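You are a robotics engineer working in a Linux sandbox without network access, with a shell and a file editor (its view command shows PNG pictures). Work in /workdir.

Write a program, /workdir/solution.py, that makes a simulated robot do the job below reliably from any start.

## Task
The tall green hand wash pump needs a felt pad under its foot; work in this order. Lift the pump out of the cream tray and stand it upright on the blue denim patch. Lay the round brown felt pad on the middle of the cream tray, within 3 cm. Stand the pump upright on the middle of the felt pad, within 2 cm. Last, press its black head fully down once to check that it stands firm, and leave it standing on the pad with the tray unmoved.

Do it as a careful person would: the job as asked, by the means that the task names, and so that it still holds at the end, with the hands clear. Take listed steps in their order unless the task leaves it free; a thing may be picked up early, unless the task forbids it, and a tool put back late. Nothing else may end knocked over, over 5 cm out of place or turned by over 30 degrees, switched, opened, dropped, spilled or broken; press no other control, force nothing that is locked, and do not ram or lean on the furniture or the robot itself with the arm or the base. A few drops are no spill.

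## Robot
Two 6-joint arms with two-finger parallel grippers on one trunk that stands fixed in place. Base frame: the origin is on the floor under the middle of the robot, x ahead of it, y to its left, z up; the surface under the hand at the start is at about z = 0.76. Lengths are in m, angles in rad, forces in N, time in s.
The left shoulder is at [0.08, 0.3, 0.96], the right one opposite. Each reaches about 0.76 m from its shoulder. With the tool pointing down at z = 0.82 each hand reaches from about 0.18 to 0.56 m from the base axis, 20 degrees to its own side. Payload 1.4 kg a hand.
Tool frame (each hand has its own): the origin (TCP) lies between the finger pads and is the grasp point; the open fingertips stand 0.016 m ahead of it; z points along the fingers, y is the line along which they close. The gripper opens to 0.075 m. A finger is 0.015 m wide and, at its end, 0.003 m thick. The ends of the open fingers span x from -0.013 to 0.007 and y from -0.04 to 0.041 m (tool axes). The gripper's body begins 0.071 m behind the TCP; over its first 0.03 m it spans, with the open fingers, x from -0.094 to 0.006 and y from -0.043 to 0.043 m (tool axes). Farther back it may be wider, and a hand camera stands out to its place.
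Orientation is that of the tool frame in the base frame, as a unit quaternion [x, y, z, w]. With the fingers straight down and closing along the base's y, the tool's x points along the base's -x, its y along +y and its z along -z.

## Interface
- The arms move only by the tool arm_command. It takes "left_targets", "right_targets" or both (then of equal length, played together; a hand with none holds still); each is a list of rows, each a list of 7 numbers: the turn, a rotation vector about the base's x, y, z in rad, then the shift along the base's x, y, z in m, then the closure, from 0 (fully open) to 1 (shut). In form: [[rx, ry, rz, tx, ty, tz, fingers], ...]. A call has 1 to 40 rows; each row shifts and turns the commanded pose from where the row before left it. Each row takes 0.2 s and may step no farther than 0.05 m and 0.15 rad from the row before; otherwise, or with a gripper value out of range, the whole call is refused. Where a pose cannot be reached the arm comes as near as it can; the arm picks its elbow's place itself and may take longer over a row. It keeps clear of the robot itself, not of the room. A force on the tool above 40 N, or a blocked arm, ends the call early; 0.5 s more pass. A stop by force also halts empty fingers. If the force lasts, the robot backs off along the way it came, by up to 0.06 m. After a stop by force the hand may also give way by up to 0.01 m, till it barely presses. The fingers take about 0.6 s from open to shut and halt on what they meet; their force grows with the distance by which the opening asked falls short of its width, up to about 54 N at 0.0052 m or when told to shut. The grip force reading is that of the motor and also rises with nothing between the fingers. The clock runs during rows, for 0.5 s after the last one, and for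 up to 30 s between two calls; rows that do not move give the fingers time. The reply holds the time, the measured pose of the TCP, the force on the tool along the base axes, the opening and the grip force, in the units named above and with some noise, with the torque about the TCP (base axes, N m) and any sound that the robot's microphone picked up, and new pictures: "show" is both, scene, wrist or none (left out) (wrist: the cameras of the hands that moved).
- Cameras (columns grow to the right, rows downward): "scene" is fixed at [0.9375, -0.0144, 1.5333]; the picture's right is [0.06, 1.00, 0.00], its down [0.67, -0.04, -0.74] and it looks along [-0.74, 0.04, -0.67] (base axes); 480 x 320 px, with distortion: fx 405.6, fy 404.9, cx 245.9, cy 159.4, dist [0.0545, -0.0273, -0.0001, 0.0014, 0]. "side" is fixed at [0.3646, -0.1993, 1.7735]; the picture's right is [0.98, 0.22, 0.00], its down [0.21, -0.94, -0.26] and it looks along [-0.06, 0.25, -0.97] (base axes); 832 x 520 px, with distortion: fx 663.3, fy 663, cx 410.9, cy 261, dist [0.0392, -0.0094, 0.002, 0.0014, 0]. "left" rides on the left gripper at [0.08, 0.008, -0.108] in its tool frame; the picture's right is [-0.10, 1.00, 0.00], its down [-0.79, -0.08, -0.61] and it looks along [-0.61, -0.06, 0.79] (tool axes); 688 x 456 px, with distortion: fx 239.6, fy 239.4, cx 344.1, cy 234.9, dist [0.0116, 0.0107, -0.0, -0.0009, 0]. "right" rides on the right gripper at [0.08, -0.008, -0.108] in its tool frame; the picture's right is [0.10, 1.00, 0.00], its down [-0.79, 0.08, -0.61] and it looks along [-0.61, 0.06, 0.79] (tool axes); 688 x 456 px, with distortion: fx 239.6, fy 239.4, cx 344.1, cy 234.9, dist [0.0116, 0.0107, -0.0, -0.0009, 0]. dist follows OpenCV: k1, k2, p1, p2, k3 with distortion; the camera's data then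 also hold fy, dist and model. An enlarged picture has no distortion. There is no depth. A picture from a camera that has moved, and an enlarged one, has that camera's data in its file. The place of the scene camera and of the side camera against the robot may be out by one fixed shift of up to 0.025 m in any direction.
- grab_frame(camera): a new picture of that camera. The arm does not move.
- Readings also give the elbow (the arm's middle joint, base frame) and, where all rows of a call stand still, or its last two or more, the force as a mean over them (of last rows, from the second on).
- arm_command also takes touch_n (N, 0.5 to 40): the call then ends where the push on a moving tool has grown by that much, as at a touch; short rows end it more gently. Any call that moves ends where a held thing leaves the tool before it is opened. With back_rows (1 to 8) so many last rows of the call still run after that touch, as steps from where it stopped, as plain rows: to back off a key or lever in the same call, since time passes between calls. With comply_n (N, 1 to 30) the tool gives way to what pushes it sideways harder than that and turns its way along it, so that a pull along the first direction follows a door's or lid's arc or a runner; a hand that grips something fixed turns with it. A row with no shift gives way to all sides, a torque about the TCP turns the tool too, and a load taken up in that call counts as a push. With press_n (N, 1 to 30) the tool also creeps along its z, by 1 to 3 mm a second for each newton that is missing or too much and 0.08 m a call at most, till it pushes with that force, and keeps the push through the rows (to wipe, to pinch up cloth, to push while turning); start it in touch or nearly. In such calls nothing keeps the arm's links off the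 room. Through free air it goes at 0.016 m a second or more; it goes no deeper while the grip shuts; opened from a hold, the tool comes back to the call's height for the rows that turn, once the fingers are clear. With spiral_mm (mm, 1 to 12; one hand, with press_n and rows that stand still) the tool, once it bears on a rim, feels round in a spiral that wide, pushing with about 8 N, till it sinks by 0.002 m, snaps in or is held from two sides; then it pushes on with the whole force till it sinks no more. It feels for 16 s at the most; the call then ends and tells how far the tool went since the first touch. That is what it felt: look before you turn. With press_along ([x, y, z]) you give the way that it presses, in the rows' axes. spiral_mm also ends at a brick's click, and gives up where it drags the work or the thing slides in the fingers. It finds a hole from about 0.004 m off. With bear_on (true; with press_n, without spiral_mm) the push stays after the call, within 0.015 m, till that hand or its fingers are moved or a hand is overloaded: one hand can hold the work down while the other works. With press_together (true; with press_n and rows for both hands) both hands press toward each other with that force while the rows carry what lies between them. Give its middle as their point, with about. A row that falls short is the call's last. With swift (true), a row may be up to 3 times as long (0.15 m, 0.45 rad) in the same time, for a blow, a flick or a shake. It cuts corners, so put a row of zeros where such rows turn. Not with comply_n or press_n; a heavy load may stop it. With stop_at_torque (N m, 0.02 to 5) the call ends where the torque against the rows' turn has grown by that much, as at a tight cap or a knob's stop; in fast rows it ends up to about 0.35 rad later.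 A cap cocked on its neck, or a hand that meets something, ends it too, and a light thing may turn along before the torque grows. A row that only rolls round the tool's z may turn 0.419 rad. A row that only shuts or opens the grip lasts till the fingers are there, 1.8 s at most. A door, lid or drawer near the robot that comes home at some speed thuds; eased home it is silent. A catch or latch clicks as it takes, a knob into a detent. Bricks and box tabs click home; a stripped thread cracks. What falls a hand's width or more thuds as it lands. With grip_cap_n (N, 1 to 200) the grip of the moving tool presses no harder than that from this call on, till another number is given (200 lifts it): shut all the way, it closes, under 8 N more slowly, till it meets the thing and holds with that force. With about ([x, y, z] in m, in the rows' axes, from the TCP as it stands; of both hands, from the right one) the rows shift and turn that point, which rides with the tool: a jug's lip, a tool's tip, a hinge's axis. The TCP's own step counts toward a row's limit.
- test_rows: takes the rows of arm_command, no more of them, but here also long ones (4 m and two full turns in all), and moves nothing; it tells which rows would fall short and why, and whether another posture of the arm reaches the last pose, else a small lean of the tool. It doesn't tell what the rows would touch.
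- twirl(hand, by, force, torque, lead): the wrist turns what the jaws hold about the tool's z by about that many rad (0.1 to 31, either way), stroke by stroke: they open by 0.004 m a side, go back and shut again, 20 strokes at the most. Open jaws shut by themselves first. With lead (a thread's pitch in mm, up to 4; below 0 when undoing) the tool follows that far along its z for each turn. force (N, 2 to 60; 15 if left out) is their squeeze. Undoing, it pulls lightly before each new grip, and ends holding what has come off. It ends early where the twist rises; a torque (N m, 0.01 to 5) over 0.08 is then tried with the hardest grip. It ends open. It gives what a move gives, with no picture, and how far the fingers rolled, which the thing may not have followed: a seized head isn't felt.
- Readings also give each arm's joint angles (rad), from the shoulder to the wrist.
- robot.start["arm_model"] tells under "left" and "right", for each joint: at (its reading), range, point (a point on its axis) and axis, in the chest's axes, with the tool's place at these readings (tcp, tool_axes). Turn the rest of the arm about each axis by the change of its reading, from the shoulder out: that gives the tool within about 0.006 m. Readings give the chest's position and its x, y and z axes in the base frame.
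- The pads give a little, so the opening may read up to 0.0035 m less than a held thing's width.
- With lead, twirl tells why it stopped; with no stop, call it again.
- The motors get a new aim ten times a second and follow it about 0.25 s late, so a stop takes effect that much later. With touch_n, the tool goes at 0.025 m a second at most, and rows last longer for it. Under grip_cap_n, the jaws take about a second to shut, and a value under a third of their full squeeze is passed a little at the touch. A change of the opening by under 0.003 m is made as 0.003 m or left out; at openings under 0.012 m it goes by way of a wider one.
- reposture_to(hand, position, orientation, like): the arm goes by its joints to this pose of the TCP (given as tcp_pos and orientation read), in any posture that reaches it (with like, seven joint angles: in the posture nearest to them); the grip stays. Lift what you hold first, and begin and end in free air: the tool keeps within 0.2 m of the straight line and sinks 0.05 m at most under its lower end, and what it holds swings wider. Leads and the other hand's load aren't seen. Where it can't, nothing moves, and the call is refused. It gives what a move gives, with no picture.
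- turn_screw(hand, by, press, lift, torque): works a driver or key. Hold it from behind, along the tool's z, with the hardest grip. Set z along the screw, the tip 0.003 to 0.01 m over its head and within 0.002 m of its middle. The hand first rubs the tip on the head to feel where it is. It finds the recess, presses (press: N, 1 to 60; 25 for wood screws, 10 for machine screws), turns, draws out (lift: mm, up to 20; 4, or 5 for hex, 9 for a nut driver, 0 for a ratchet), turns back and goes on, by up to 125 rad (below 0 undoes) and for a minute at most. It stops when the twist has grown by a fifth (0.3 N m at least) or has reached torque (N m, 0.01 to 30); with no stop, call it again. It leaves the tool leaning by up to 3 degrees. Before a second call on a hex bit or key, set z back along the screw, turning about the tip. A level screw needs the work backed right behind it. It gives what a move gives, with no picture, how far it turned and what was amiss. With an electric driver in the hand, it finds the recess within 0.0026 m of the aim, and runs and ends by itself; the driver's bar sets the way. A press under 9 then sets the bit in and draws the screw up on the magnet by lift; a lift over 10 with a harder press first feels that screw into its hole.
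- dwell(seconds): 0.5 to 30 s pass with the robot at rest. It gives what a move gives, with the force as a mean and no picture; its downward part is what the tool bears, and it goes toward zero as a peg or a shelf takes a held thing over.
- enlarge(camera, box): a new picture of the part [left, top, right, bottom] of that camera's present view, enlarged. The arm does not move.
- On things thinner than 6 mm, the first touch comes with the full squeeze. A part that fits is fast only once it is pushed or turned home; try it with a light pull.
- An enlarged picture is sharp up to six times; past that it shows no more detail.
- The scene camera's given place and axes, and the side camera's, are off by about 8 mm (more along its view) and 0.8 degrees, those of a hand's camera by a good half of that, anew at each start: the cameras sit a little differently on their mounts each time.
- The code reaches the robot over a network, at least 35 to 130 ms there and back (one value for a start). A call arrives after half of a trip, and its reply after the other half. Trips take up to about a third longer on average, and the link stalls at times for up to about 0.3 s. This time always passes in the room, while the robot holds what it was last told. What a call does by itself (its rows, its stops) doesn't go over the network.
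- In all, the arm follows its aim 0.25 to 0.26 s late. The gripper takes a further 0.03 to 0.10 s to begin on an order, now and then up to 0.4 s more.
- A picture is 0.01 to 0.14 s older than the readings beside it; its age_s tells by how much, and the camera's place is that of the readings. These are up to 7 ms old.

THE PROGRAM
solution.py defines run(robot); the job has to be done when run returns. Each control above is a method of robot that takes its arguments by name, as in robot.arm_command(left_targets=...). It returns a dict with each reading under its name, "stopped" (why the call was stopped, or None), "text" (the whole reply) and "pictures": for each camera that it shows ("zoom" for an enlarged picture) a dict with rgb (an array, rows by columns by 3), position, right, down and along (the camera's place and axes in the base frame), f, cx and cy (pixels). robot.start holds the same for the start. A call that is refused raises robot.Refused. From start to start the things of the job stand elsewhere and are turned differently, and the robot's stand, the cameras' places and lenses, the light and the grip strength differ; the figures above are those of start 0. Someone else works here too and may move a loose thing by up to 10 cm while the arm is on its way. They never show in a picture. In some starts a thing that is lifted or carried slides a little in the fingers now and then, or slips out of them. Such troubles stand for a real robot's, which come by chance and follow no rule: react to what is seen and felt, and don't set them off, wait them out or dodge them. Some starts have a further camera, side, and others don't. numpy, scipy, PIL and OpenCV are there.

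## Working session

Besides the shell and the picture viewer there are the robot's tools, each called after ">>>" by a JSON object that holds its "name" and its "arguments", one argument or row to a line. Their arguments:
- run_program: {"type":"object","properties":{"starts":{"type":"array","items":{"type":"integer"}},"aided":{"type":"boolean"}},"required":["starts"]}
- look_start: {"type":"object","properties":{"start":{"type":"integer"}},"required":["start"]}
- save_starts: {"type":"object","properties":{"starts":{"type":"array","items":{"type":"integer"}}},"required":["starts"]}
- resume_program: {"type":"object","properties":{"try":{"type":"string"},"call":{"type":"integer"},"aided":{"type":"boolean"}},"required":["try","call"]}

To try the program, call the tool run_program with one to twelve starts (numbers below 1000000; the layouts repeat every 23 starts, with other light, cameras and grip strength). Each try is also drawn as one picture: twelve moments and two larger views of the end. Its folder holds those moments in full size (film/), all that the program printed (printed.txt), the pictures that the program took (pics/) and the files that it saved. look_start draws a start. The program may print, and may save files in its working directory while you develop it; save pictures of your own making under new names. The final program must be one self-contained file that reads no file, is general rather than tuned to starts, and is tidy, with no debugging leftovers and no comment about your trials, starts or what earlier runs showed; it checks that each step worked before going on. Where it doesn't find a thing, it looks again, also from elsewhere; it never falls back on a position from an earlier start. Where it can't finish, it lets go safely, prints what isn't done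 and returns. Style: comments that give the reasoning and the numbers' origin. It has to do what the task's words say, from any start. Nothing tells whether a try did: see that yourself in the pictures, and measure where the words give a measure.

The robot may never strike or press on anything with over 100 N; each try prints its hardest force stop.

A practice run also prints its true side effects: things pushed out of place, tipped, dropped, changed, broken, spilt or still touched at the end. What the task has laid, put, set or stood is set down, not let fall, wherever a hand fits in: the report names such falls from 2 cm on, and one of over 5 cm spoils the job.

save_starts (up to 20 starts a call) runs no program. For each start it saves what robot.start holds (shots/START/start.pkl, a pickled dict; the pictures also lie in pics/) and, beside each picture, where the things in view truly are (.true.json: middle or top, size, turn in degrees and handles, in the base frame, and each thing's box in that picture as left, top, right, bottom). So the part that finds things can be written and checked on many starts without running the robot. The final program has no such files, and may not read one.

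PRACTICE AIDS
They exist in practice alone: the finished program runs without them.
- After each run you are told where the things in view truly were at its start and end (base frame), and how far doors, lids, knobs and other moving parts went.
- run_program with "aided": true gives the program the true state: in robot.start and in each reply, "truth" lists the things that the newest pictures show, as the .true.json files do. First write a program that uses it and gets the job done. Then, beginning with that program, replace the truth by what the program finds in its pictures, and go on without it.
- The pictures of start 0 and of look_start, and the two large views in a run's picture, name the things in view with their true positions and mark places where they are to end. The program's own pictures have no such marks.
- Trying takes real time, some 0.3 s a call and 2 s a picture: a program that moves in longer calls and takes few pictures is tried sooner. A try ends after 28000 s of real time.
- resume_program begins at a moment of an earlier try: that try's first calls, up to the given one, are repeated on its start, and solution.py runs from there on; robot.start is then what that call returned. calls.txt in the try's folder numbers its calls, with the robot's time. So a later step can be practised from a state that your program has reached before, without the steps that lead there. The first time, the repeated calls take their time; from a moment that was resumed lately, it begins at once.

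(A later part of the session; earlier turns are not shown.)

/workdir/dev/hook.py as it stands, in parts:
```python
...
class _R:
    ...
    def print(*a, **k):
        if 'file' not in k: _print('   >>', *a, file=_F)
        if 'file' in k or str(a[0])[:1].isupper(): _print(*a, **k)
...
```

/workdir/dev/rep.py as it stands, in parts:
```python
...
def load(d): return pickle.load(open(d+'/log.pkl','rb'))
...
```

>>> {"name": "run_program", "arguments": {
  "starts": [14,15,16,18,19,10],
  "aided": true
}}

```text
start 14: the program ran to its end; ended at 190 s after 165 calls; force stops 0; side effects: none; picture: runs/018_start14/film.png
truly, at the start (base frame, m): hand wash pump middle [0.485, 0.05, 0.84], turned 90.0 degrees; denim patch middle [0.482, -0.218, 0.763], its own corners [[0.569, -0.27, 0.763], [0.555, -0.153, 0.765], [0.398, -0.168, 0.763], [0.412, -0.285, 0.763]], 100% lying open; felt pad middle [0.462, 0.214, 0.762], turned -153.0 degrees; guest tray middle [0.485, 0.05, 0.777], turned 90.0 degrees; hand wash pump head middle [0.492, 0.05, 0.939], slid to -0.0 (shut 0.0, open 0.013); red wool cake middle [0.456, 0.4, 0.79], turned -90.0 degrees; sewing machine sew key middle [0.636, -0.398, 0.925], slid to -0.0 (shut 0.0, open 0.002); sewing machine foot lifter middle [0.676, -0.353, 0.943], turned to 40.0 degrees (shut 0.0, open 40.0); wool winder crank middle [0.529, 0.56, 0.829], turned to 0.0 degrees (shut 0.0, open 180.0); sewing machine presser foot middle [0.678, -0.398, 0.852], slid to 0.016 (shut 0.0, open 0.016); wool winder spindle middle [0.586, 0.56, 0.873], turned to 0.0 degrees (shut 0.0, open 90.0); white bobbin middle [0.736, -0.22, 0.766], turned 90.0 degrees; blue thread spool middle [0.716, -0.14, 0.781], turned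 90.0 degrees; sewing machine middle [0.676, -0.53, 0.899], turned -90.0 degrees; brass thimble middle [0.676, -0.06, 0.771], turned 90.0 degrees; button press ram middle [0.751, 0.129, 0.937], slid to 0.0 (shut 0.0, open 0.076)
truly, at the end (base frame, m): hand wash pump middle [0.484, 0.052, 0.844], turned 91.0 degrees; denim patch middle [0.482, -0.218, 0.763], its own corners [[0.569, -0.27, 0.763], [0.555, -0.153, 0.765], [0.398, -0.168, 0.763], [0.412, -0.285, 0.763]], 100% lying open; felt pad middle [0.486, 0.052, 0.766], turned -140.0 degrees; guest tray middle [0.485, 0.05, 0.777], turned 90.0 degrees; hand wash pump head middle [0.491, 0.051, 0.943], slid to -0.0 (shut 0.0, open 0.013); red wool cake middle [0.456, 0.4, 0.79], turned -90.0 degrees; button press lever middle [0.679, 0.098, 1.082], turned to 0.0 degrees (shut 0.0, open 66.0); brass thimble middle [0.676, -0.06, 0.771], turned 90.0 degrees; blue thread spool middle [0.716, -0.14, 0.781], turned 90.0 degrees; button press ram middle [0.751, 0.129, 0.937], slid to 0.0 (shut 0.0, open 0.076); sewing machine foot lifter middle [0.676, -0.353, 0.943], turned to 40.0 degrees (shut 0.0, open 40.0); sewing machine sew key middle [0.636, -0.398, 0.925], slid to -0.0 (shut 0.0, open 0.002)
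truly, parts that move: hand wash pump head slides from 0 (shut) to 13 (open) mm: -0 at the start, -0 to 13 on the way, -0 at the end; sewing machine sew key slides from 0 (shut) to 2 (open) mm: -0 at the start, -0 to -0 on the way, -0 at the end; sewing machine foot lifter turns from 0 (shut) to 40 (open) degrees: 40 at the start, 40 to 40 on the way, 40 at the end; wool winder crank turns from 0 (shut) to 180 (open) degrees: 0 at the start, 0 to 0 on the way, 0 at the end; sewing machine presser foot slides from 0 (shut) to 16 (open) mm: 16 at the start, 16 to 16 on the way, 16 at the end; wool winder spindle turns from 0 (shut) to 90 (open) degrees: 0 at the start, 0 to 0 on the way, 0 at the end; button press ram slides from 0 (shut) to 76 (open) mm: 0 at the start, 0 to 0 on the way, 0 at the end; button press lever turns from 0 (shut) to 66 (open) degrees: 0 at the start, 0 to 0 on the way, 0 at the end
Finished.
calls 165 pics 50 time 189.7

start 15: the program ran to its end; ended at 211 s after 193 calls; force stops 0; side effects: none; picture: runs/018_start15/film.png
truly, at the start (base frame, m): hand wash pump middle [0.485, 0.05, 0.84], turned 90.0 degrees; denim patch middle [0.482, -0.218, 0.763], its own corners [[0.569, -0.27, 0.763], [0.555, -0.153, 0.765], [0.398, -0.168, 0.763], [0.412, -0.285, 0.763]], 100% lying open; felt pad middle [0.559, 0.216, 0.762], turned -130.0 degrees; guest tray middle [0.485, 0.05, 0.777], turned 90.0 degrees; hand wash pump head middle [0.492, 0.05, 0.939], slid to -0.0 (shut 0.0, open 0.013); red wool cake middle [0.456, 0.4, 0.79], turned -90.0 degrees; sewing machine sew key middle [0.636, -0.398, 0.925], slid to -0.0 (shut 0.0, open 0.002); sewing machine foot lifter middle [0.676, -0.353, 0.943], turned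 to 40.0 degrees (shut 0.0, open 40.0); sewing machine presser foot middle [0.678, -0.398, 0.852], slid to 0.016 (shut 0.0, open 0.016); wool winder crank middle [0.529, 0.56, 0.829], turned to 0.0 degrees (shut 0.0, open 180.0); wool winder spindle middle [0.586, 0.56, 0.873], turned to 0.0 degrees (shut 0.0, open 90.0); white bobbin middle [0.736, -0.22, 0.766], turned 90.0 degrees; blue thread spool middle [0.716, -0.14, 0.781], turned 90.0 degrees; sewing machine middle [0.676, -0.53, 0.899], turned -90.0 degrees; brass thimble middle [0.676, -0.06, 0.771], turned 90.0 degrees; button press ram middle [0.751, 0.129, 0.937], slid to 0.0 (shut 0.0, open 0.076)
truly, at the end (base frame, m): hand wash pump middle [0.489, 0.05, 0.844], turned 91.0 degrees; denim patch middle [0.482, -0.218, 0.763], its own corners [[0.569, -0.27, 0.763], [0.555, -0.153, 0.765], [0.398, -0.168, 0.763], [0.412, -0.285, 0.763]], 100% lying open; felt pad middle [0.489, 0.05, 0.766], turned -132.0 degrees; guest tray middle [0.485, 0.05, 0.777], turned 90.0 degrees; hand wash pump head middle [0.496, 0.05, 0.943], slid to -0.0 (shut 0.0, open 0.013); red wool cake middle [0.456, 0.4, 0.79], turned -90.0 degrees; button press lever middle [0.679, 0.098, 1.082], turned to 0.0 degrees (shut 0.0, open 66.0); brass thimble middle [0.676, -0.06, 0.771], turned 90.0 degrees; blue thread spool middle [0.716, -0.14, 0.781], turned 90.0 degrees; sewing machine foot lifter middle [0.676, -0.353, 0.943], turned to 40.0 degrees (shut 0.0, open 40.0); button press ram middle [0.751, 0.129, 0.937], slid to 0.0 (shut 0.0, open 0.076); sewing machine sew key middle [0.636, -0.398, 0.925], slid to -0.0 (shut 0.0, open 0.002)
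truly, parts that move: hand wash pump head slides from 0 (shut) to 13 (open) mm: -0 at the start, -0 to 13 on the way, -0 at the end; sewing machine sew key slides from 0 (shut) to 2 (open) mm: -0 at the start, -0 to -0 on the way, -0 at the end; sewing machine foot lifter turns from 0 (shut) to 40 (open) degrees: 40 at the start, 40 to 40 on the way, 40 at the end; sewing machine presser foot slides from 0 (shut) to 16 (open) mm: 16 at the start, 16 to 16 on the way, 16 at the end; wool winder crank turns from 0 (shut) to 180 (open) degrees: 0 at the start, 0 to 0 on the way, 0 at the end; wool winder spindle turns from 0 (shut) to 90 (open) degrees: 0 at the start, 0 to 0 on the way, 0 at the end; button press ram slides from 0 (shut) to 76 (open) mm: 0 at the start, 0 to 0 on the way, 0 at the end; button press lever turns from 0 (shut) to 66 (open) degrees: 0 at the start, 0 to 0 on the way, 0 at the end
Finished.
calls 193 pics 56 time 211.0

start 16: the program ran to its end; ended at 193 s after 163 calls; force stops 0; side effects: none; picture: runs/018_start16/film.png
truly, at the start (base frame, m): hand wash pump middle [0.435, 0.05, 0.84], turned 90.0 degrees; denim patch middle [0.432, -0.218, 0.763], its own corners [[0.519, -0.27, 0.763], [0.505, -0.153, 0.765], [0.348, -0.168, 0.763], [0.362, -0.285, 0.763]], 100% lying open; felt pad middle [0.41, 0.233, 0.762], turned 6.0 degrees; guest tray middle [0.435, 0.05, 0.777], turned 90.0 degrees; hand wash pump head middle [0.442, 0.05, 0.939], slid to -0.0 (shut 0.0, open 0.013); red wool cake middle [0.406, 0.4, 0.79], turned -90.0 degrees; sewing machine sew key middle [0.586, -0.398, 0.925], slid to -0.0 (shut 0.0, open 0.002); wool winder crank middle [0.479, 0.56, 0.829], turned to 0.0 degrees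 (shut 0.0, open 180.0); wool winder spindle middle [0.536, 0.56, 0.873], turned to 0.0 degrees (shut 0.0, open 90.0); white bobbin middle [0.686, -0.22, 0.766], turned 90.0 degrees; blue thread spool middle [0.666, -0.14, 0.781], turned 90.0 degrees; sewing machine middle [0.626, -0.53, 0.899], turned -90.0 degrees; brass thimble middle [0.626, -0.06, 0.771], turned 90.0 degrees; button press ram middle [0.701, 0.129, 0.937], slid to 0.0 (shut 0.0, open 0.076); bare steel bobbin middle [0.736, -0.26, 0.766], turned 90.0 degrees; button press lever middle [0.629, 0.098, 1.082], turned to 0.0 degrees (shut 0.0, open 66.0)
truly, at the end (base frame, m): hand wash pump middle [0.437, 0.055, 0.844], turned 90.0 degrees; denim patch middle [0.432, -0.218, 0.763], its own corners [[0.519, -0.27, 0.763], [0.505, -0.153, 0.765], [0.348, -0.168, 0.763], [0.362, -0.285, 0.763]], 100% lying open; felt pad middle [0.435, 0.054, 0.766], turned -13.0 degrees; guest tray middle [0.435, 0.05, 0.777], turned 90.0 degrees; hand wash pump head middle [0.444, 0.055, 0.943], slid to -0.0 (shut 0.0, open 0.013); red wool cake middle [0.406, 0.4, 0.79], turned -90.0 degrees; button press lever middle [0.629, 0.098, 1.082], turned to 0.0 degrees (shut 0.0, open 66.0); brass thimble middle [0.626, -0.06, 0.771], turned 90.0 degrees; blue thread spool middle [0.666, -0.14, 0.781], turned 90.0 degrees; sewing machine foot lifter middle [0.626, -0.353, 0.943], turned to 40.0 degrees (shut 0.0, open 40.0); button press ram middle [0.701, 0.129, 0.937], slid to 0.0 (shut 0.0, open 0.076); sewing machine sew key middle [0.586, -0.398, 0.925], slid to -0.0 (shut 0.0, open 0.002)
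truly, parts that move: hand wash pump head slides from 0 (shut) to 13 (open) mm: -0 at the start, -0 to 13 on the way, -0 at the end; sewing machine sew key slides from 0 (shut) to 2 (open) mm: -0 at the start, -0 to -0 on the way, -0 at the end; wool winder crank turns from 0 (shut) to 180 (open) degrees: 0 at the start, 0 to 0 on the way, 0 at the end; wool winder spindle turns from 0 (shut) to 90 (open) degrees: 0 at the start, 0 to 0 on the way, 0 at the end; button press ram slides from 0 (shut) to 76 (open) mm: 0 at the start, 0 to 0 on the way, 0 at the end; button press lever turns from 0 (shut) to 66 (open) degrees: 0 at the start, 0 to 0 on the way, 0 at the end; sewing machine switch turns from -7 (shut) to 7 (open) degrees: -7 at the start, -7 to -7 on the way, -7 at the end; bobbin winder switch turns from -7 (shut) to 7 (open) degrees: -7 at the start, -7 to -7 on the way, -7 at the end
Finished.
calls 163 pics 51 time 192.1

start 18: the program ran to its end; ended at 215 s after 180 calls; force stops 0; side effects: none; picture: runs/018_start18/film.png
truly, at the start (base frame, m): hand wash pump middle [0.485, 0.1, 0.84], turned 90.0 degrees; denim patch middle [0.482, -0.168, 0.763], its own corners [[0.569, -0.22, 0.763], [0.555, -0.103, 0.765], [0.398, -0.118, 0.763], [0.412, -0.235, 0.763]], 100% lying open; felt pad middle [0.556, 0.254, 0.762], turned -69.0 degrees; guest tray middle [0.485, 0.1, 0.777], turned 90.0 degrees; hand wash pump head middle [0.492, 0.1, 0.939], slid to -0.0 (shut 0.0, open 0.013); red wool cake middle [0.456, 0.45, 0.79], turned -90.0 degrees; sewing machine sew key middle [0.636, -0.348, 0.925], slid to -0.0 (shut 0.0, open 0.002); sewing machine needle bar middle [0.664, -0.348, 0.88], slid to 0.0003 (shut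 0.0, open 0.015); sewing machine foot lifter middle [0.676, -0.303, 0.943], turned to 40.0 degrees (shut 0.0, open 40.0); sewing machine presser foot middle [0.678, -0.348, 0.852], slid to 0.016 (shut 0.0, open 0.016); wool winder crank middle [0.529, 0.61, 0.829], turned to 0.0 degrees (shut 0.0, open 180.0); sewing machine middle [0.676, -0.48, 0.899], turned -90.0 degrees; wool winder spindle middle [0.586, 0.61, 0.873], turned to 0.0 degrees (shut 0.0, open 90.0); button press lever middle [0.679, 0.148, 1.082], turned to 0.0 degrees (shut 0.0, open 66.0); button press ram middle [0.751, 0.179, 0.937], slid to 0.0 (shut 0.0, open 0.076); white bobbin middle [0.736, -0.17, 0.766], turned 90.0 degrees
truly, at the end (base frame, m): hand wash pump middle [0.488, 0.1, 0.844], turned 90.0 degrees; denim patch middle [0.482, -0.168, 0.763], its own corners [[0.569, -0.22, 0.763], [0.555, -0.103, 0.765], [0.398, -0.118, 0.763], [0.412, -0.235, 0.763]], 100% lying open; felt pad middle [0.488, 0.1, 0.766], turned -94.0 degrees; guest tray middle [0.485, 0.1, 0.777], turned 90.0 degrees; hand wash pump head middle [0.494, 0.1, 0.943], slid to -0.0 (shut 0.0, open 0.013); red wool cake middle [0.456, 0.45, 0.79], turned -90.0 degrees; brass thimble middle [0.676, -0.01, 0.771], turned 90.0 degrees; button press lever middle [0.679, 0.148, 1.082], turned to 0.0 degrees (shut 0.0, open 66.0); blue thread spool middle [0.716, -0.09, 0.781], turned 90.0 degrees; sewing machine foot lifter middle [0.676, -0.303, 0.943], turned to 40.0 degrees (shut 0.0, open 40.0); sewing machine sew key middle [0.636, -0.348, 0.925], slid to -0.0 (shut 0.0, open 0.002); button press ram middle [0.751, 0.179, 0.937], slid to 0.0 (shut 0.0, open 0.076)
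truly, parts that move: hand wash pump head slides from 0 (shut) to 13 (open) mm: -0 at the start, -0 to 13 on the way, -0 at the end; sewing machine sew key slides from 0 (shut) to 2 (open) mm: -0 at the start, -0 to -0 on the way, -0 at the end; sewing machine needle bar slides from 0 (shut) to 15 (open) mm: 0.3 at the start, 0.3 to 0.3 on the way, 0.3 at the end; sewing machine foot lifter turns from 0 (shut) to 40 (open) degrees: 40 at the start, 40 to 40 on the way, 40 at the end; sewing machine presser foot slides from 0 (shut) to 16 (open) mm: 16 at the start, 16 to 16 on the way, 16 at the end; wool winder crank turns from 0 (shut) to 180 (open) degrees: 0 at the start, 0 to 0 on the way, 0 at the end; wool winder spindle turns from 0 (shut) to 90 (open) degrees: 0 at the start, 0 to 0 on the way, 0 at the end; button press lever turns from 0 (shut) to 66 (open) degrees: 0 at the start, 0 to 0 on the way, 0 at the end
Setback: the pad isn't where it was.
Finished.
calls 180 pics 53 time 214.1

start 19: the program ran to its end; ended at 197 s after 173 calls; force stops 0; side effects: none; picture: runs/018_start19/film.png
truly, at the start (base frame, m): hand wash pump middle [0.485, 0.1, 0.84], turned 90.0 degrees; denim patch middle [0.482, -0.168, 0.763], its own corners [[0.569, -0.22, 0.763], [0.555, -0.103, 0.765], [0.398, -0.118, 0.763], [0.412, -0.235, 0.763]], 100% lying open; felt pad middle [0.503, 0.332, 0.762], turned 138.0 degrees; guest tray middle [0.485, 0.1, 0.777], turned 90.0 degrees; hand wash pump head middle [0.492, 0.1, 0.939], slid to -0.0 (shut 0.0, open 0.013); red wool cake middle [0.456, 0.45, 0.79], turned -90.0 degrees; wool winder crank middle [0.529, 0.61, 0.829], turned to 0.0 degrees (shut 0.0, open 180.0); sewing machine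 middle [0.676, -0.48, 0.899], turned -90.0 degrees; wool winder spindle middle [0.586, 0.61, 0.873], turned to 0.0 degrees (shut 0.0, open 90.0); white thread spool middle [0.676, -0.49, 1.049], turned 90.0 degrees; button press lever middle [0.679, 0.148, 1.082], turned to 0.0 degrees (shut 0.0, open 66.0); button press ram middle [0.751, 0.179, 0.937], slid to 0.0 (shut 0.0, open 0.076); white bobbin middle [0.736, -0.17, 0.766], turned 90.0 degrees; sewing machine switch middle [0.618, -0.62, 0.85], turned to -7.0 degrees (shut -7.0, open 7.0); blue thread spool middle [0.716, -0.09, 0.781], turned 90.0 degrees; bare steel bobbin middle [0.786, -0.21, 0.766], turned 90.0 degrees
truly, at the end (base frame, m): hand wash pump middle [0.485, 0.101, 0.844], turned 93.0 degrees; denim patch middle [0.482, -0.168, 0.763], its own corners [[0.569, -0.22, 0.763], [0.555, -0.103, 0.765], [0.398, -0.118, 0.763], [0.412, -0.235, 0.763]], 100% lying open; felt pad middle [0.484, 0.103, 0.766], turned 108.0 degrees; guest tray middle [0.485, 0.1, 0.777], turned 90.0 degrees; hand wash pump head middle [0.491, 0.102, 0.943], slid to -0.0 (shut 0.0, open 0.013); red wool cake middle [0.456, 0.45, 0.79], turned -90.0 degrees; button press lever middle [0.679, 0.148, 1.082], turned to 0.0 degrees (shut 0.0, open 66.0); brass thimble middle [0.676, -0.01, 0.771], turned 90.0 degrees; blue thread spool middle [0.716, -0.09, 0.781], turned 90.0 degrees; sewing machine foot lifter middle [0.676, -0.303, 0.943], turned to 40.0 degrees (shut 0.0, open 40.0); sewing machine sew key middle [0.636, -0.348, 0.925], slid to -0.0 (shut 0.0, open 0.002); button press ram middle [0.751, 0.179, 0.937], slid to 0.0 (shut 0.0, open 0.076)
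truly, parts that move: hand wash pump head slides from 0 (shut) to 13 (open) mm: -0 at the start, -0 to 13 on the way, -0 at the end; wool winder crank turns from 0 (shut) to 180 (open) degrees: 0 at the start, 0 to 0 on the way, 0 at the end; wool winder spindle turns from 0 (shut) to 90 (open) degrees: 0 at the start, 0 to 0 on the way, 0 at the end; button press lever turns from 0 (shut) to 66 (open) degrees: 0 at the start, 0 to 0 on the way, 0 at the end; button press ram slides from 0 (shut) to 76 (open) mm: 0 at the start, 0 to 0 on the way, 0 at the end; sewing machine switch turns from -7 (shut) to 7 (open) degrees: -7 at the start, -7 to -7 on the way, -7 at the end; sewing machine foot lifter turns from 0 (shut) to 40 (open) degrees: 40 at the start, 40 to 40 on the way, 40 at the end; sewing machine presser foot slides from 0 (shut) to 16 (open) mm: 16 at the start, 16 to 16 on the way, 16 at the end
Finished.
calls 173 pics 51 time 196.6

start 10: the program ran to its end; ended at 195 s after 167 calls; force stops 0; side effects: none; picture: runs/018_start10/film.png
truly, at the start (base frame, m): hand wash pump middle [0.535, 0.1, 0.84], turned 90.0 degrees; denim patch middle [0.532, -0.168, 0.763], its own corners [[0.619, -0.22, 0.763], [0.605, -0.103, 0.765], [0.448, -0.118, 0.763], [0.462, -0.235, 0.763]], 100% lying open; felt pad middle [0.566, 0.308, 0.762], turned -9.0 degrees; guest tray middle [0.535, 0.1, 0.777], turned 90.0 degrees; hand wash pump head middle [0.542, 0.1, 0.939], slid to -0.0 (shut 0.0, open 0.013); red wool cake middle [0.506, 0.45, 0.79], turned -90.0 degrees; sewing machine sew key middle [0.686, -0.348, 0.925], slid to -0.0 (shut 0.0, open 0.002); sewing machine foot lifter middle [0.726, -0.303, 0.943], turned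 to 40.0 degrees (shut 0.0, open 40.0); sewing machine presser foot middle [0.728, -0.348, 0.852], slid to 0.016 (shut 0.0, open 0.016); wool winder crank middle [0.579, 0.61, 0.829], turned to 0.0 degrees (shut 0.0, open 180.0); sewing machine middle [0.726, -0.48, 0.899], turned -90.0 degrees; wool winder spindle middle [0.636, 0.61, 0.873], turned to 0.0 degrees (shut 0.0, open 90.0); button press lever middle [0.729, 0.148, 1.082], turned to 0.0 degrees (shut 0.0, open 66.0); sewing machine switch middle [0.668, -0.62, 0.85], turned to -7.0 degrees (shut -7.0, open 7.0); button press ram middle [0.801, 0.179, 0.937], slid to 0.0 (shut 0.0, open 0.076); white bobbin middle [0.786, -0.17, 0.766], turned 90.0 degrees
truly, at the end (base frame, m): hand wash pump middle [0.534, 0.107, 0.844], turned 97.0 degrees; denim patch middle [0.532, -0.168, 0.763], its own corners [[0.619, -0.22, 0.763], [0.605, -0.103, 0.765], [0.448, -0.118, 0.763], [0.462, -0.235, 0.763]], 100% lying open; felt pad middle [0.535, 0.106, 0.766], turned -40.0 degrees; guest tray middle [0.535, 0.1, 0.777], turned 90.0 degrees; hand wash pump head middle [0.54, 0.108, 0.943], slid to -0.0 (shut 0.0, open 0.013); red wool cake middle [0.506, 0.45, 0.79], turned -90.0 degrees; button press lever middle [0.729, 0.148, 1.082], turned to 0.0 degrees (shut 0.0, open 66.0); brass thimble middle [0.726, -0.01, 0.771], turned 90.0 degrees; blue thread spool middle [0.766, -0.09, 0.781], turned 90.0 degrees; sewing machine foot lifter middle [0.726, -0.303, 0.943], turned to 40.0 degrees (shut 0.0, open 40.0); sewing machine sew key middle [0.686, -0.348, 0.925], slid to -0.0 (shut 0.0, open 0.002)
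truly, parts that move: hand wash pump head slides from 0 (shut) to 13 (open) mm: -0 at the start, -0 to 13 on the way, -0 at the end; sewing machine sew key slides from 0 (shut) to 2 (open) mm: -0 at the start, -0 to -0 on the way, -0 at the end; sewing machine foot lifter turns from 0 (shut) to 40 (open) degrees: 40 at the start, 40 to 40 on the way, 40 at the end; sewing machine presser foot slides from 0 (shut) to 16 (open) mm: 16 at the start, 16 to 16 on the way, 16 at the end; wool winder crank turns from 0 (shut) to 180 (open) degrees: 0 at the start, 0 to 0 on the way, 0 at the end; wool winder spindle turns from 0 (shut) to 90 (open) degrees: 0 at the start, 0 to 0 on the way, 0 at the end; button press lever turns from 0 (shut) to 66 (open) degrees: 0 at the start, 0 to 0 on the way, 0 at the end; sewing machine switch turns from -7 (shut) to 7 (open) degrees: -7 at the start, -7 to -7 on the way, -7 at the end
Finished.
calls 167 pics 52 time 194.9
```

```bash
cd /workdir; grep -B14 -A8 "Setback" runs/018_start18/trace.txt | cut -c1-160; cat > dev/health.py <<'E'
import sys,re,numpy as np
for d in sys.argv[1:]:
    t=open(d+'/trace.txt').read()
    sup={}
    for k,s in re.findall(r'locate (\w+) ([01]\.\d+)/',t): sup.setdefault(k,[]).append(float(s))
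    nf=re.findall(r'locate (\w+) NOT',t)
    f=lambda n:[None if 'None' in x else float(x) for x in re.findall(r'>> %s (\S+)'%n,t)]
    dep=f('tip_depth'); col=f('collar_shift')
    tilt=max([int(x) for x in re.findall(r'\]/(\d+)',t)]+[0])
    print(d.split('/')[-1],' '.join('%s %.2f'%(k,min(v)) for k,v in sup.items()),'NF',nf,'off',np.round(f('pad_off_middle')),'spies',t.count('>> spy'),'depth',np.round(dep[:1]+dep[-3:],1),len(dep),'tilt',tilt,'collar',[c and round(c) for c in col],'SB',t.count('Setback'),'stops',t.count('STOPPED'),'reach',t.count('out of reach'), 'snd',re.findall(r'heard (.*)',t))
E
python3 dev/health.py runs/018_*
```

```text
51 PIC left foot [ 490.2 -167.   764. ] tilt [1. 0.]/1 pad [556 254 762] tray [485 100] denim [ 482 -168] 
     locate Pad 1.00/32 [555.3 274.3 759.9] tilt [ 0. -0.] moved [75.3 -5.7 -0.1] dtcp [ 0.2 -0.   1.6] [-0.  -0.3 -0. ]
     locate Tray 0.92/96 [492.4 115.8 760. ] tilt [-0.  -0.1] moved [ 5.1 -1.1 -0. ] dtcp [-0.8 -0.5  1.7] [-0.2 -0.1  0.2]
== pad_grip
   >> pad_grip [25. 80.]
52 l grip 0.41 w 43.9 0.0 at [360.2 288.5 969.9]
   !! left hand out of reach, approached as far as the arm can row 17 (row 17: joint 4 at its end (1 is at the shoulder); short by 0.003 m and 0.017 rad)
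53 l mv [192.  -18.7  15.1] at [526.5 272.6 976.8] err [-25.7   2.9  -8.2] [-0.1 -1.7 -1.4] F [-13.2   2.   -5.5] w 43.9
54 l mv [  25.7   -2.9 -131. ] at [551.5 268.6 843.3] err [-0.7 -1.2 -2.4] [ 0.2  0.6 -0.2] F [-7.6  0.5  0.7] w 43.9
55 PIC left foot [ 490.2 -167.   764. ] tilt [1. 0.]/1 pad [556 254 762] tray [485 100] denim [ 482 -168] 
     locate Pad 1.00/32 [556.7 265.9 760. ] tilt [ 0. -0.] moved [ 3.6 -7.8  0. ] dtcp [-0.7 -0.2 -1.5] [-0.4  0.4 -0.4]
56 l mv [  5.   -6.4 -48. ] at [556.4 260.  794.6] err [ 0.7 -2.   0.9] [-0.1  0.   0.1] F [0.5 0.6 0.8] w 43.9
57 PIC left foot [ 490.2 -167.   764. ] tilt [1. 0.]/1 pad [605 218 762] tray [485 100] denim [ 482 -168] 
     locate Pad 1.00/32 [605.  225.8 760. ] tilt [ 0. -0.] moved [ 48.3 -40.1   0. ] dtcp [-1.5 -0.4 -0.1] [-0.4  0.5 -0.5]
   >> Setback: the pad isn't where it was.
== free_hands
== free_left
   !! left hand out of reach, approached as far as the arm can row 11 (row 11: joint 4 at its end (1 is at the shoulder); short by 0.006 m and 0.0 rad)
58 l mv [  0.    0.  190.5] at [532.7 264.3 957.5] err [-22.3   4.7 -27.5] [-0.  -0.9  0. ] F [ 5.7 -1.4  1. ] w 43.9
59 l grip 0.00 w 75.1 0.1 at [530.  264.7 954.5]
== free_right
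== lay_pad
   !! left hand out of reach, approached as far as the arm can row 1 (row 1: joint 4 at its end (1 is at the shoulder); short by 0.008 m and 0.017 rad)
018_start10 Pump 0.90 Tray 0.86 HeldPump 1.00 Pad 1.00 NF ['Pad'] off [7. 7.] spies 2 depth [-0.4 12.3 12.9 12.9] 11 tilt 2 collar [-1, -2, -8, -1, -2, -2, -2, -2, -6] SB 0 stops 0 reach 0 snd ['click']
018_start14 Pump 0.86 Tray 0.86 Pad 1.00 HeldPump 0.98 NF [] off [4. 3.] spies 2 depth [-1.1 10.4 11.8 11.2] 9 tilt 1 collar [-6, -7, -6, -6, -3, -3, -3, -3, -2] SB 0 stops 0 reach 0 snd ['click']
018_start15 Pump 0.91 Tray 0.80 HeldPump 0.98 Pad 1.00 NF ['Pad'] off [1. 1. 2.] spies 3 depth [ 0.5 11.3 11.6 11.2] 9 tilt 1 collar [-2, -2, -1, -2, -2, -1, -3, -2, -2, -3, -3, -1, -2] SB 0 stops 0 reach 0 snd ['click']
018_start16 Pump 0.87 Tray 0.83 Pad 1.00 HeldPump 0.98 NF [] off [5. 5.] spies 2 depth [-0.7 13.  13.6 12.7] 10 tilt 1 collar [-2, -2, -2, -3, -2, -2, -3, -1, -2] SB 0 stops 0 reach 0 snd ['click']
018_start18 Pump 0.82 Tray 0.90 HeldPump 1.00 Pad 1.00 NF ['Pad'] off [2. 2.] spies 2 depth [-1.7  9.9 10.7 10.6] 9 tilt 1 collar [-1, -1, -1, -2, -2, -2, -3, -2, -3] SB 1 stops 0 reach 3 snd ['click']
018_start19 Pump 0.84 Tray 0.82 Pad 1.00 HeldPump 1.00 NF [] off [6. 5.] spies 2 depth [ 0.5 12.3 13.  12.9] 10 tilt 1 collar [-2, -2, -2, -2, -2, -1, None, -1, -2] SB 0 stops 0 reach 0 snd ['click']
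```

```bash
cd /workdir; python3 - <<'E'
import pickle,numpy as np,json,glob
D=pickle.load(open('runs/018_start18/log.pkl','rb'))
T={}
for r in D['views']: T.update(r['truth'])
for k,t in T.items():
    if 'press' in k and 'sewing' not in k or 'wool' in k or 'thimble' in k: print(k,{a:b for a,b in t.items() if a not in('name','box')})
m=D['start']['arm_model']['left']; print(np.round(m['point'],3),m['tcp'],np.round(m['range'],2))
E
awk '/Setback/{f=1} f' runs/018_start18/trace.txt | cut -c1-160 | sed -n 9,34p; ls runs/018_start18/film
```

```text
red wool cake {'centre': [0.456, 0.45, 0.79], 'size': [0.078, 0.078, 0.06], 'yaw': -90.0, 'tilt': 0, 'foot_top_z': [0.76, 0.82]}
wool winder crank {'centre': [0.529, 0.61, 0.829], 'handles': [[0.52, 0.61, 0.832]], 'moves': 'turns', 'axis': [1.0, 0.0, 0.0], 'pivot': [0.546, 0.61, 0.808], 'now': 0.0, 'shut_open': [0.0, 180.0]}
wool winder spindle {'centre': [0.586, 0.61, 0.873], 'moves': 'turns', 'axis': [0.0, 0.0, 1.0], 'pivot': [0.586, 0.61, 0.84], 'now': 0.0, 'shut_open': [0.0, 90.0]}
button press lever {'centre': [0.679, 0.148, 1.082], 'handles': [[0.641, 0.148, 1.106]], 'moves': 'turns', 'axis': [0.0, -1.0, 0.0], 'pivot': [0.809, 0.18, 0.999], 'now': 0.0, 'shut_open': [0.0, 66.0]}
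button press ram {'centre': [0.751, 0.179, 0.937], 'moves': 'slides', 'axis': [0.0, 0.0, -1.0], 'now': 0.0, 'shut_open': [0.0, 0.076]}
brass thimble {'centre': [0.676, -0.01, 0.771], 'size': [0.019, 0.019, 0.022], 'yaw': 90.0, 'tilt': 0, 'foot_top_z': [0.76, 0.781]}
[[ 0.06   0.3   -0.041]
 [ 0.08   0.3    0.   ]
 [ 0.08   0.3    0.   ]
 [ 0.198  0.299  0.236]
 [ 0.441  0.298  0.167]
 [ 0.481  0.298  0.093]
 [ 0.442  0.298  0.058]] [0.3983, 0.2981, -0.0736] [[-2.58  3.02]
 [-1.54  2.06]
 [ 0.    0.  ]
 [ 0.03  3.05]
 [-1.54  1.54]
 [ 0.03  3.11]
 [-2.06  2.06]]
   !! left hand out of reach, approached as far as the arm can row 1 (row 1: joint 4 at its end (1 is at the shoulder); short by 0.008 m and 0.017 rad)
60 l mv [ 0.   0.  30.5] at [529.4 264.8 956.7] err [ -0.6   0.2 -28.3] [-0.1 -0.1  0.1] F [ 2.2  0.5 -0.9] w 75.1
61 l mv [-43.3 -22.9  13.3] at [483.9 244.1 976. ] err [-2.2  2.1  6. ] [-0.7  0.2 -0.4] F [ 0.9 -1.2  0.2] w 75.1
== find
62 PIC left foot [ 490.2 -167.   764. ] tilt [1. 0.]/1 pad [605 218 762] tray [485 100] denim [ 482 -168] 
     locate Pad 1.00/32 [614.7 226.2 760. ] tilt [ 0. -0.] moved [ 9.7  0.4 -0. ] dtcp [ 3.1 -0.4  5.2] [-0.1 -1.  -0.3]
     locate Tray 0.96/62 [490.7 109.9 760. ] tilt [-0.1 -0. ] moved [-1.6 -6.   0. ] dtcp [2.1 1.5 3.1] [ 0.7 -0.7 -0.4]
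== pad_grip
   >> pad_grip [25.  0.]
63 l grip 0.41 w 43.9 0.1 at [485.9 245.7 979.2]
64 l mv [119.4 -13.9   5.8] at [586.4 234.1 973.1] err [-18.9   2.2 -11.9] [ 0.4 -0.  -0.1] F [-9.   1.2 -3.4] w 43.9
65 l mv [  18.9   -2.2 -127.3] at [602.5 233.2 853.7] err [-2.8  1.3  7.9] [-0.  -0.7  0.4] F [-1.4 -1.   2.5] w 43.9
66 l mv [ 2.8 -1.3 -7.9] at [604.3 232.1 842.5] err [-1.   0.2 -3.2] [-0.1  0.7 -0.1] F [-7.7  0.9 -0.9] w 43.9
67 PIC left foot [ 490.2 -167.   764. ] tilt [1. 0.]/1 pad [605 218 762] tray [485 100] denim [ 482 -168] 
     locate Pad 1.00/32 [607.3 225.7 760. ] tilt [ 0. -0.] moved [-2.  -5.6  0. ] dtcp [-0.2 -0.1 -0.7] [-0.   0.1 -0. ]
68 l mv [ -0.8  -5.7 -48.1] at [605.8 224.3 796.2] err [ 2.5 -2.   2.4] [-0.1 -0.3  0. ] F [-0.9  0.4  1.4] w 43.9
69 l mv [-2.5  2.  -2.4] at [605.7 227.2 794.6] err [2.4 0.9 0.8] [ 0.  -0.4  0.1] F [2.  0.3 1.1] w 43.9
70 PIC left foot [ 490.2 -167.   764. ] tilt [1. 0.]/1 pad [605 218 762] tray [485 100] denim [ 482 -168] 
     locate Pad 1.00/32 [607.2 224.2 760.1] tilt [ 0. -0.] moved [-0.1 -1.6  0.1] dtcp [-0.4 -0.2 -0.9] [-0.1  0.1 -0.1]
71 l mv [ -2.1  -2.3 -11.8] at [602.7 224.6 782.1] err [-0.5 -0.1  0.3] [-0.1 -0.1  0. ] F [-4.7  0.7  3.5] w 43.9
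72 l mv [ 0.  0. -2.] at [602.7 224.3 782.1] err [ 0.  -0.3  2. ] [ 0.1 -0.1 -0.1] F [1.3 0.7 3.8] w 43.9
73 l mv [0. 0. 0.] at [602.6 224.4 781.9] err [-0.1  0.1 -0.2] [0.1 0.2 0.1] F [-6.   1.6  3.7] w 43.9
74 l mv [0. 0. 0.] at [602.6 224.7 781.7] err [ 0.   0.3 -0.2] [-0. -0. -0.] F [-3.4  0.8  3.5] w 43.9
75 l mv [0. 0. 0.] at [602.6 224.5 781.7] err [-0.  -0.2 -0. ] [ 0.  -0.1 -0.1] F [ 3.8 -0.2  5.6] w 43.9
76 l mv [0. 0. 0.] at [602.7 224.3 782. ] err [ 0.1 -0.2  0.3] [-0.  -0.1  0.1] F [-2.2  0.3  3.5] w 43.9
77 l mv [0. 0. 1.] at [602.4 224.4 782.9] err [-0.3  0.1 -0.1] [ 0.   0.1 -0.1] F [ 2.7  0.  -0.2] w 43.9
00_0s.png
01_19s.png
02_38s.png
03_48s.png
04_66s.png
05_83s.png
06_101s.png
07_122s.png
08_145s.png
09_162s.png
10_192s.png
11_215s.png
```

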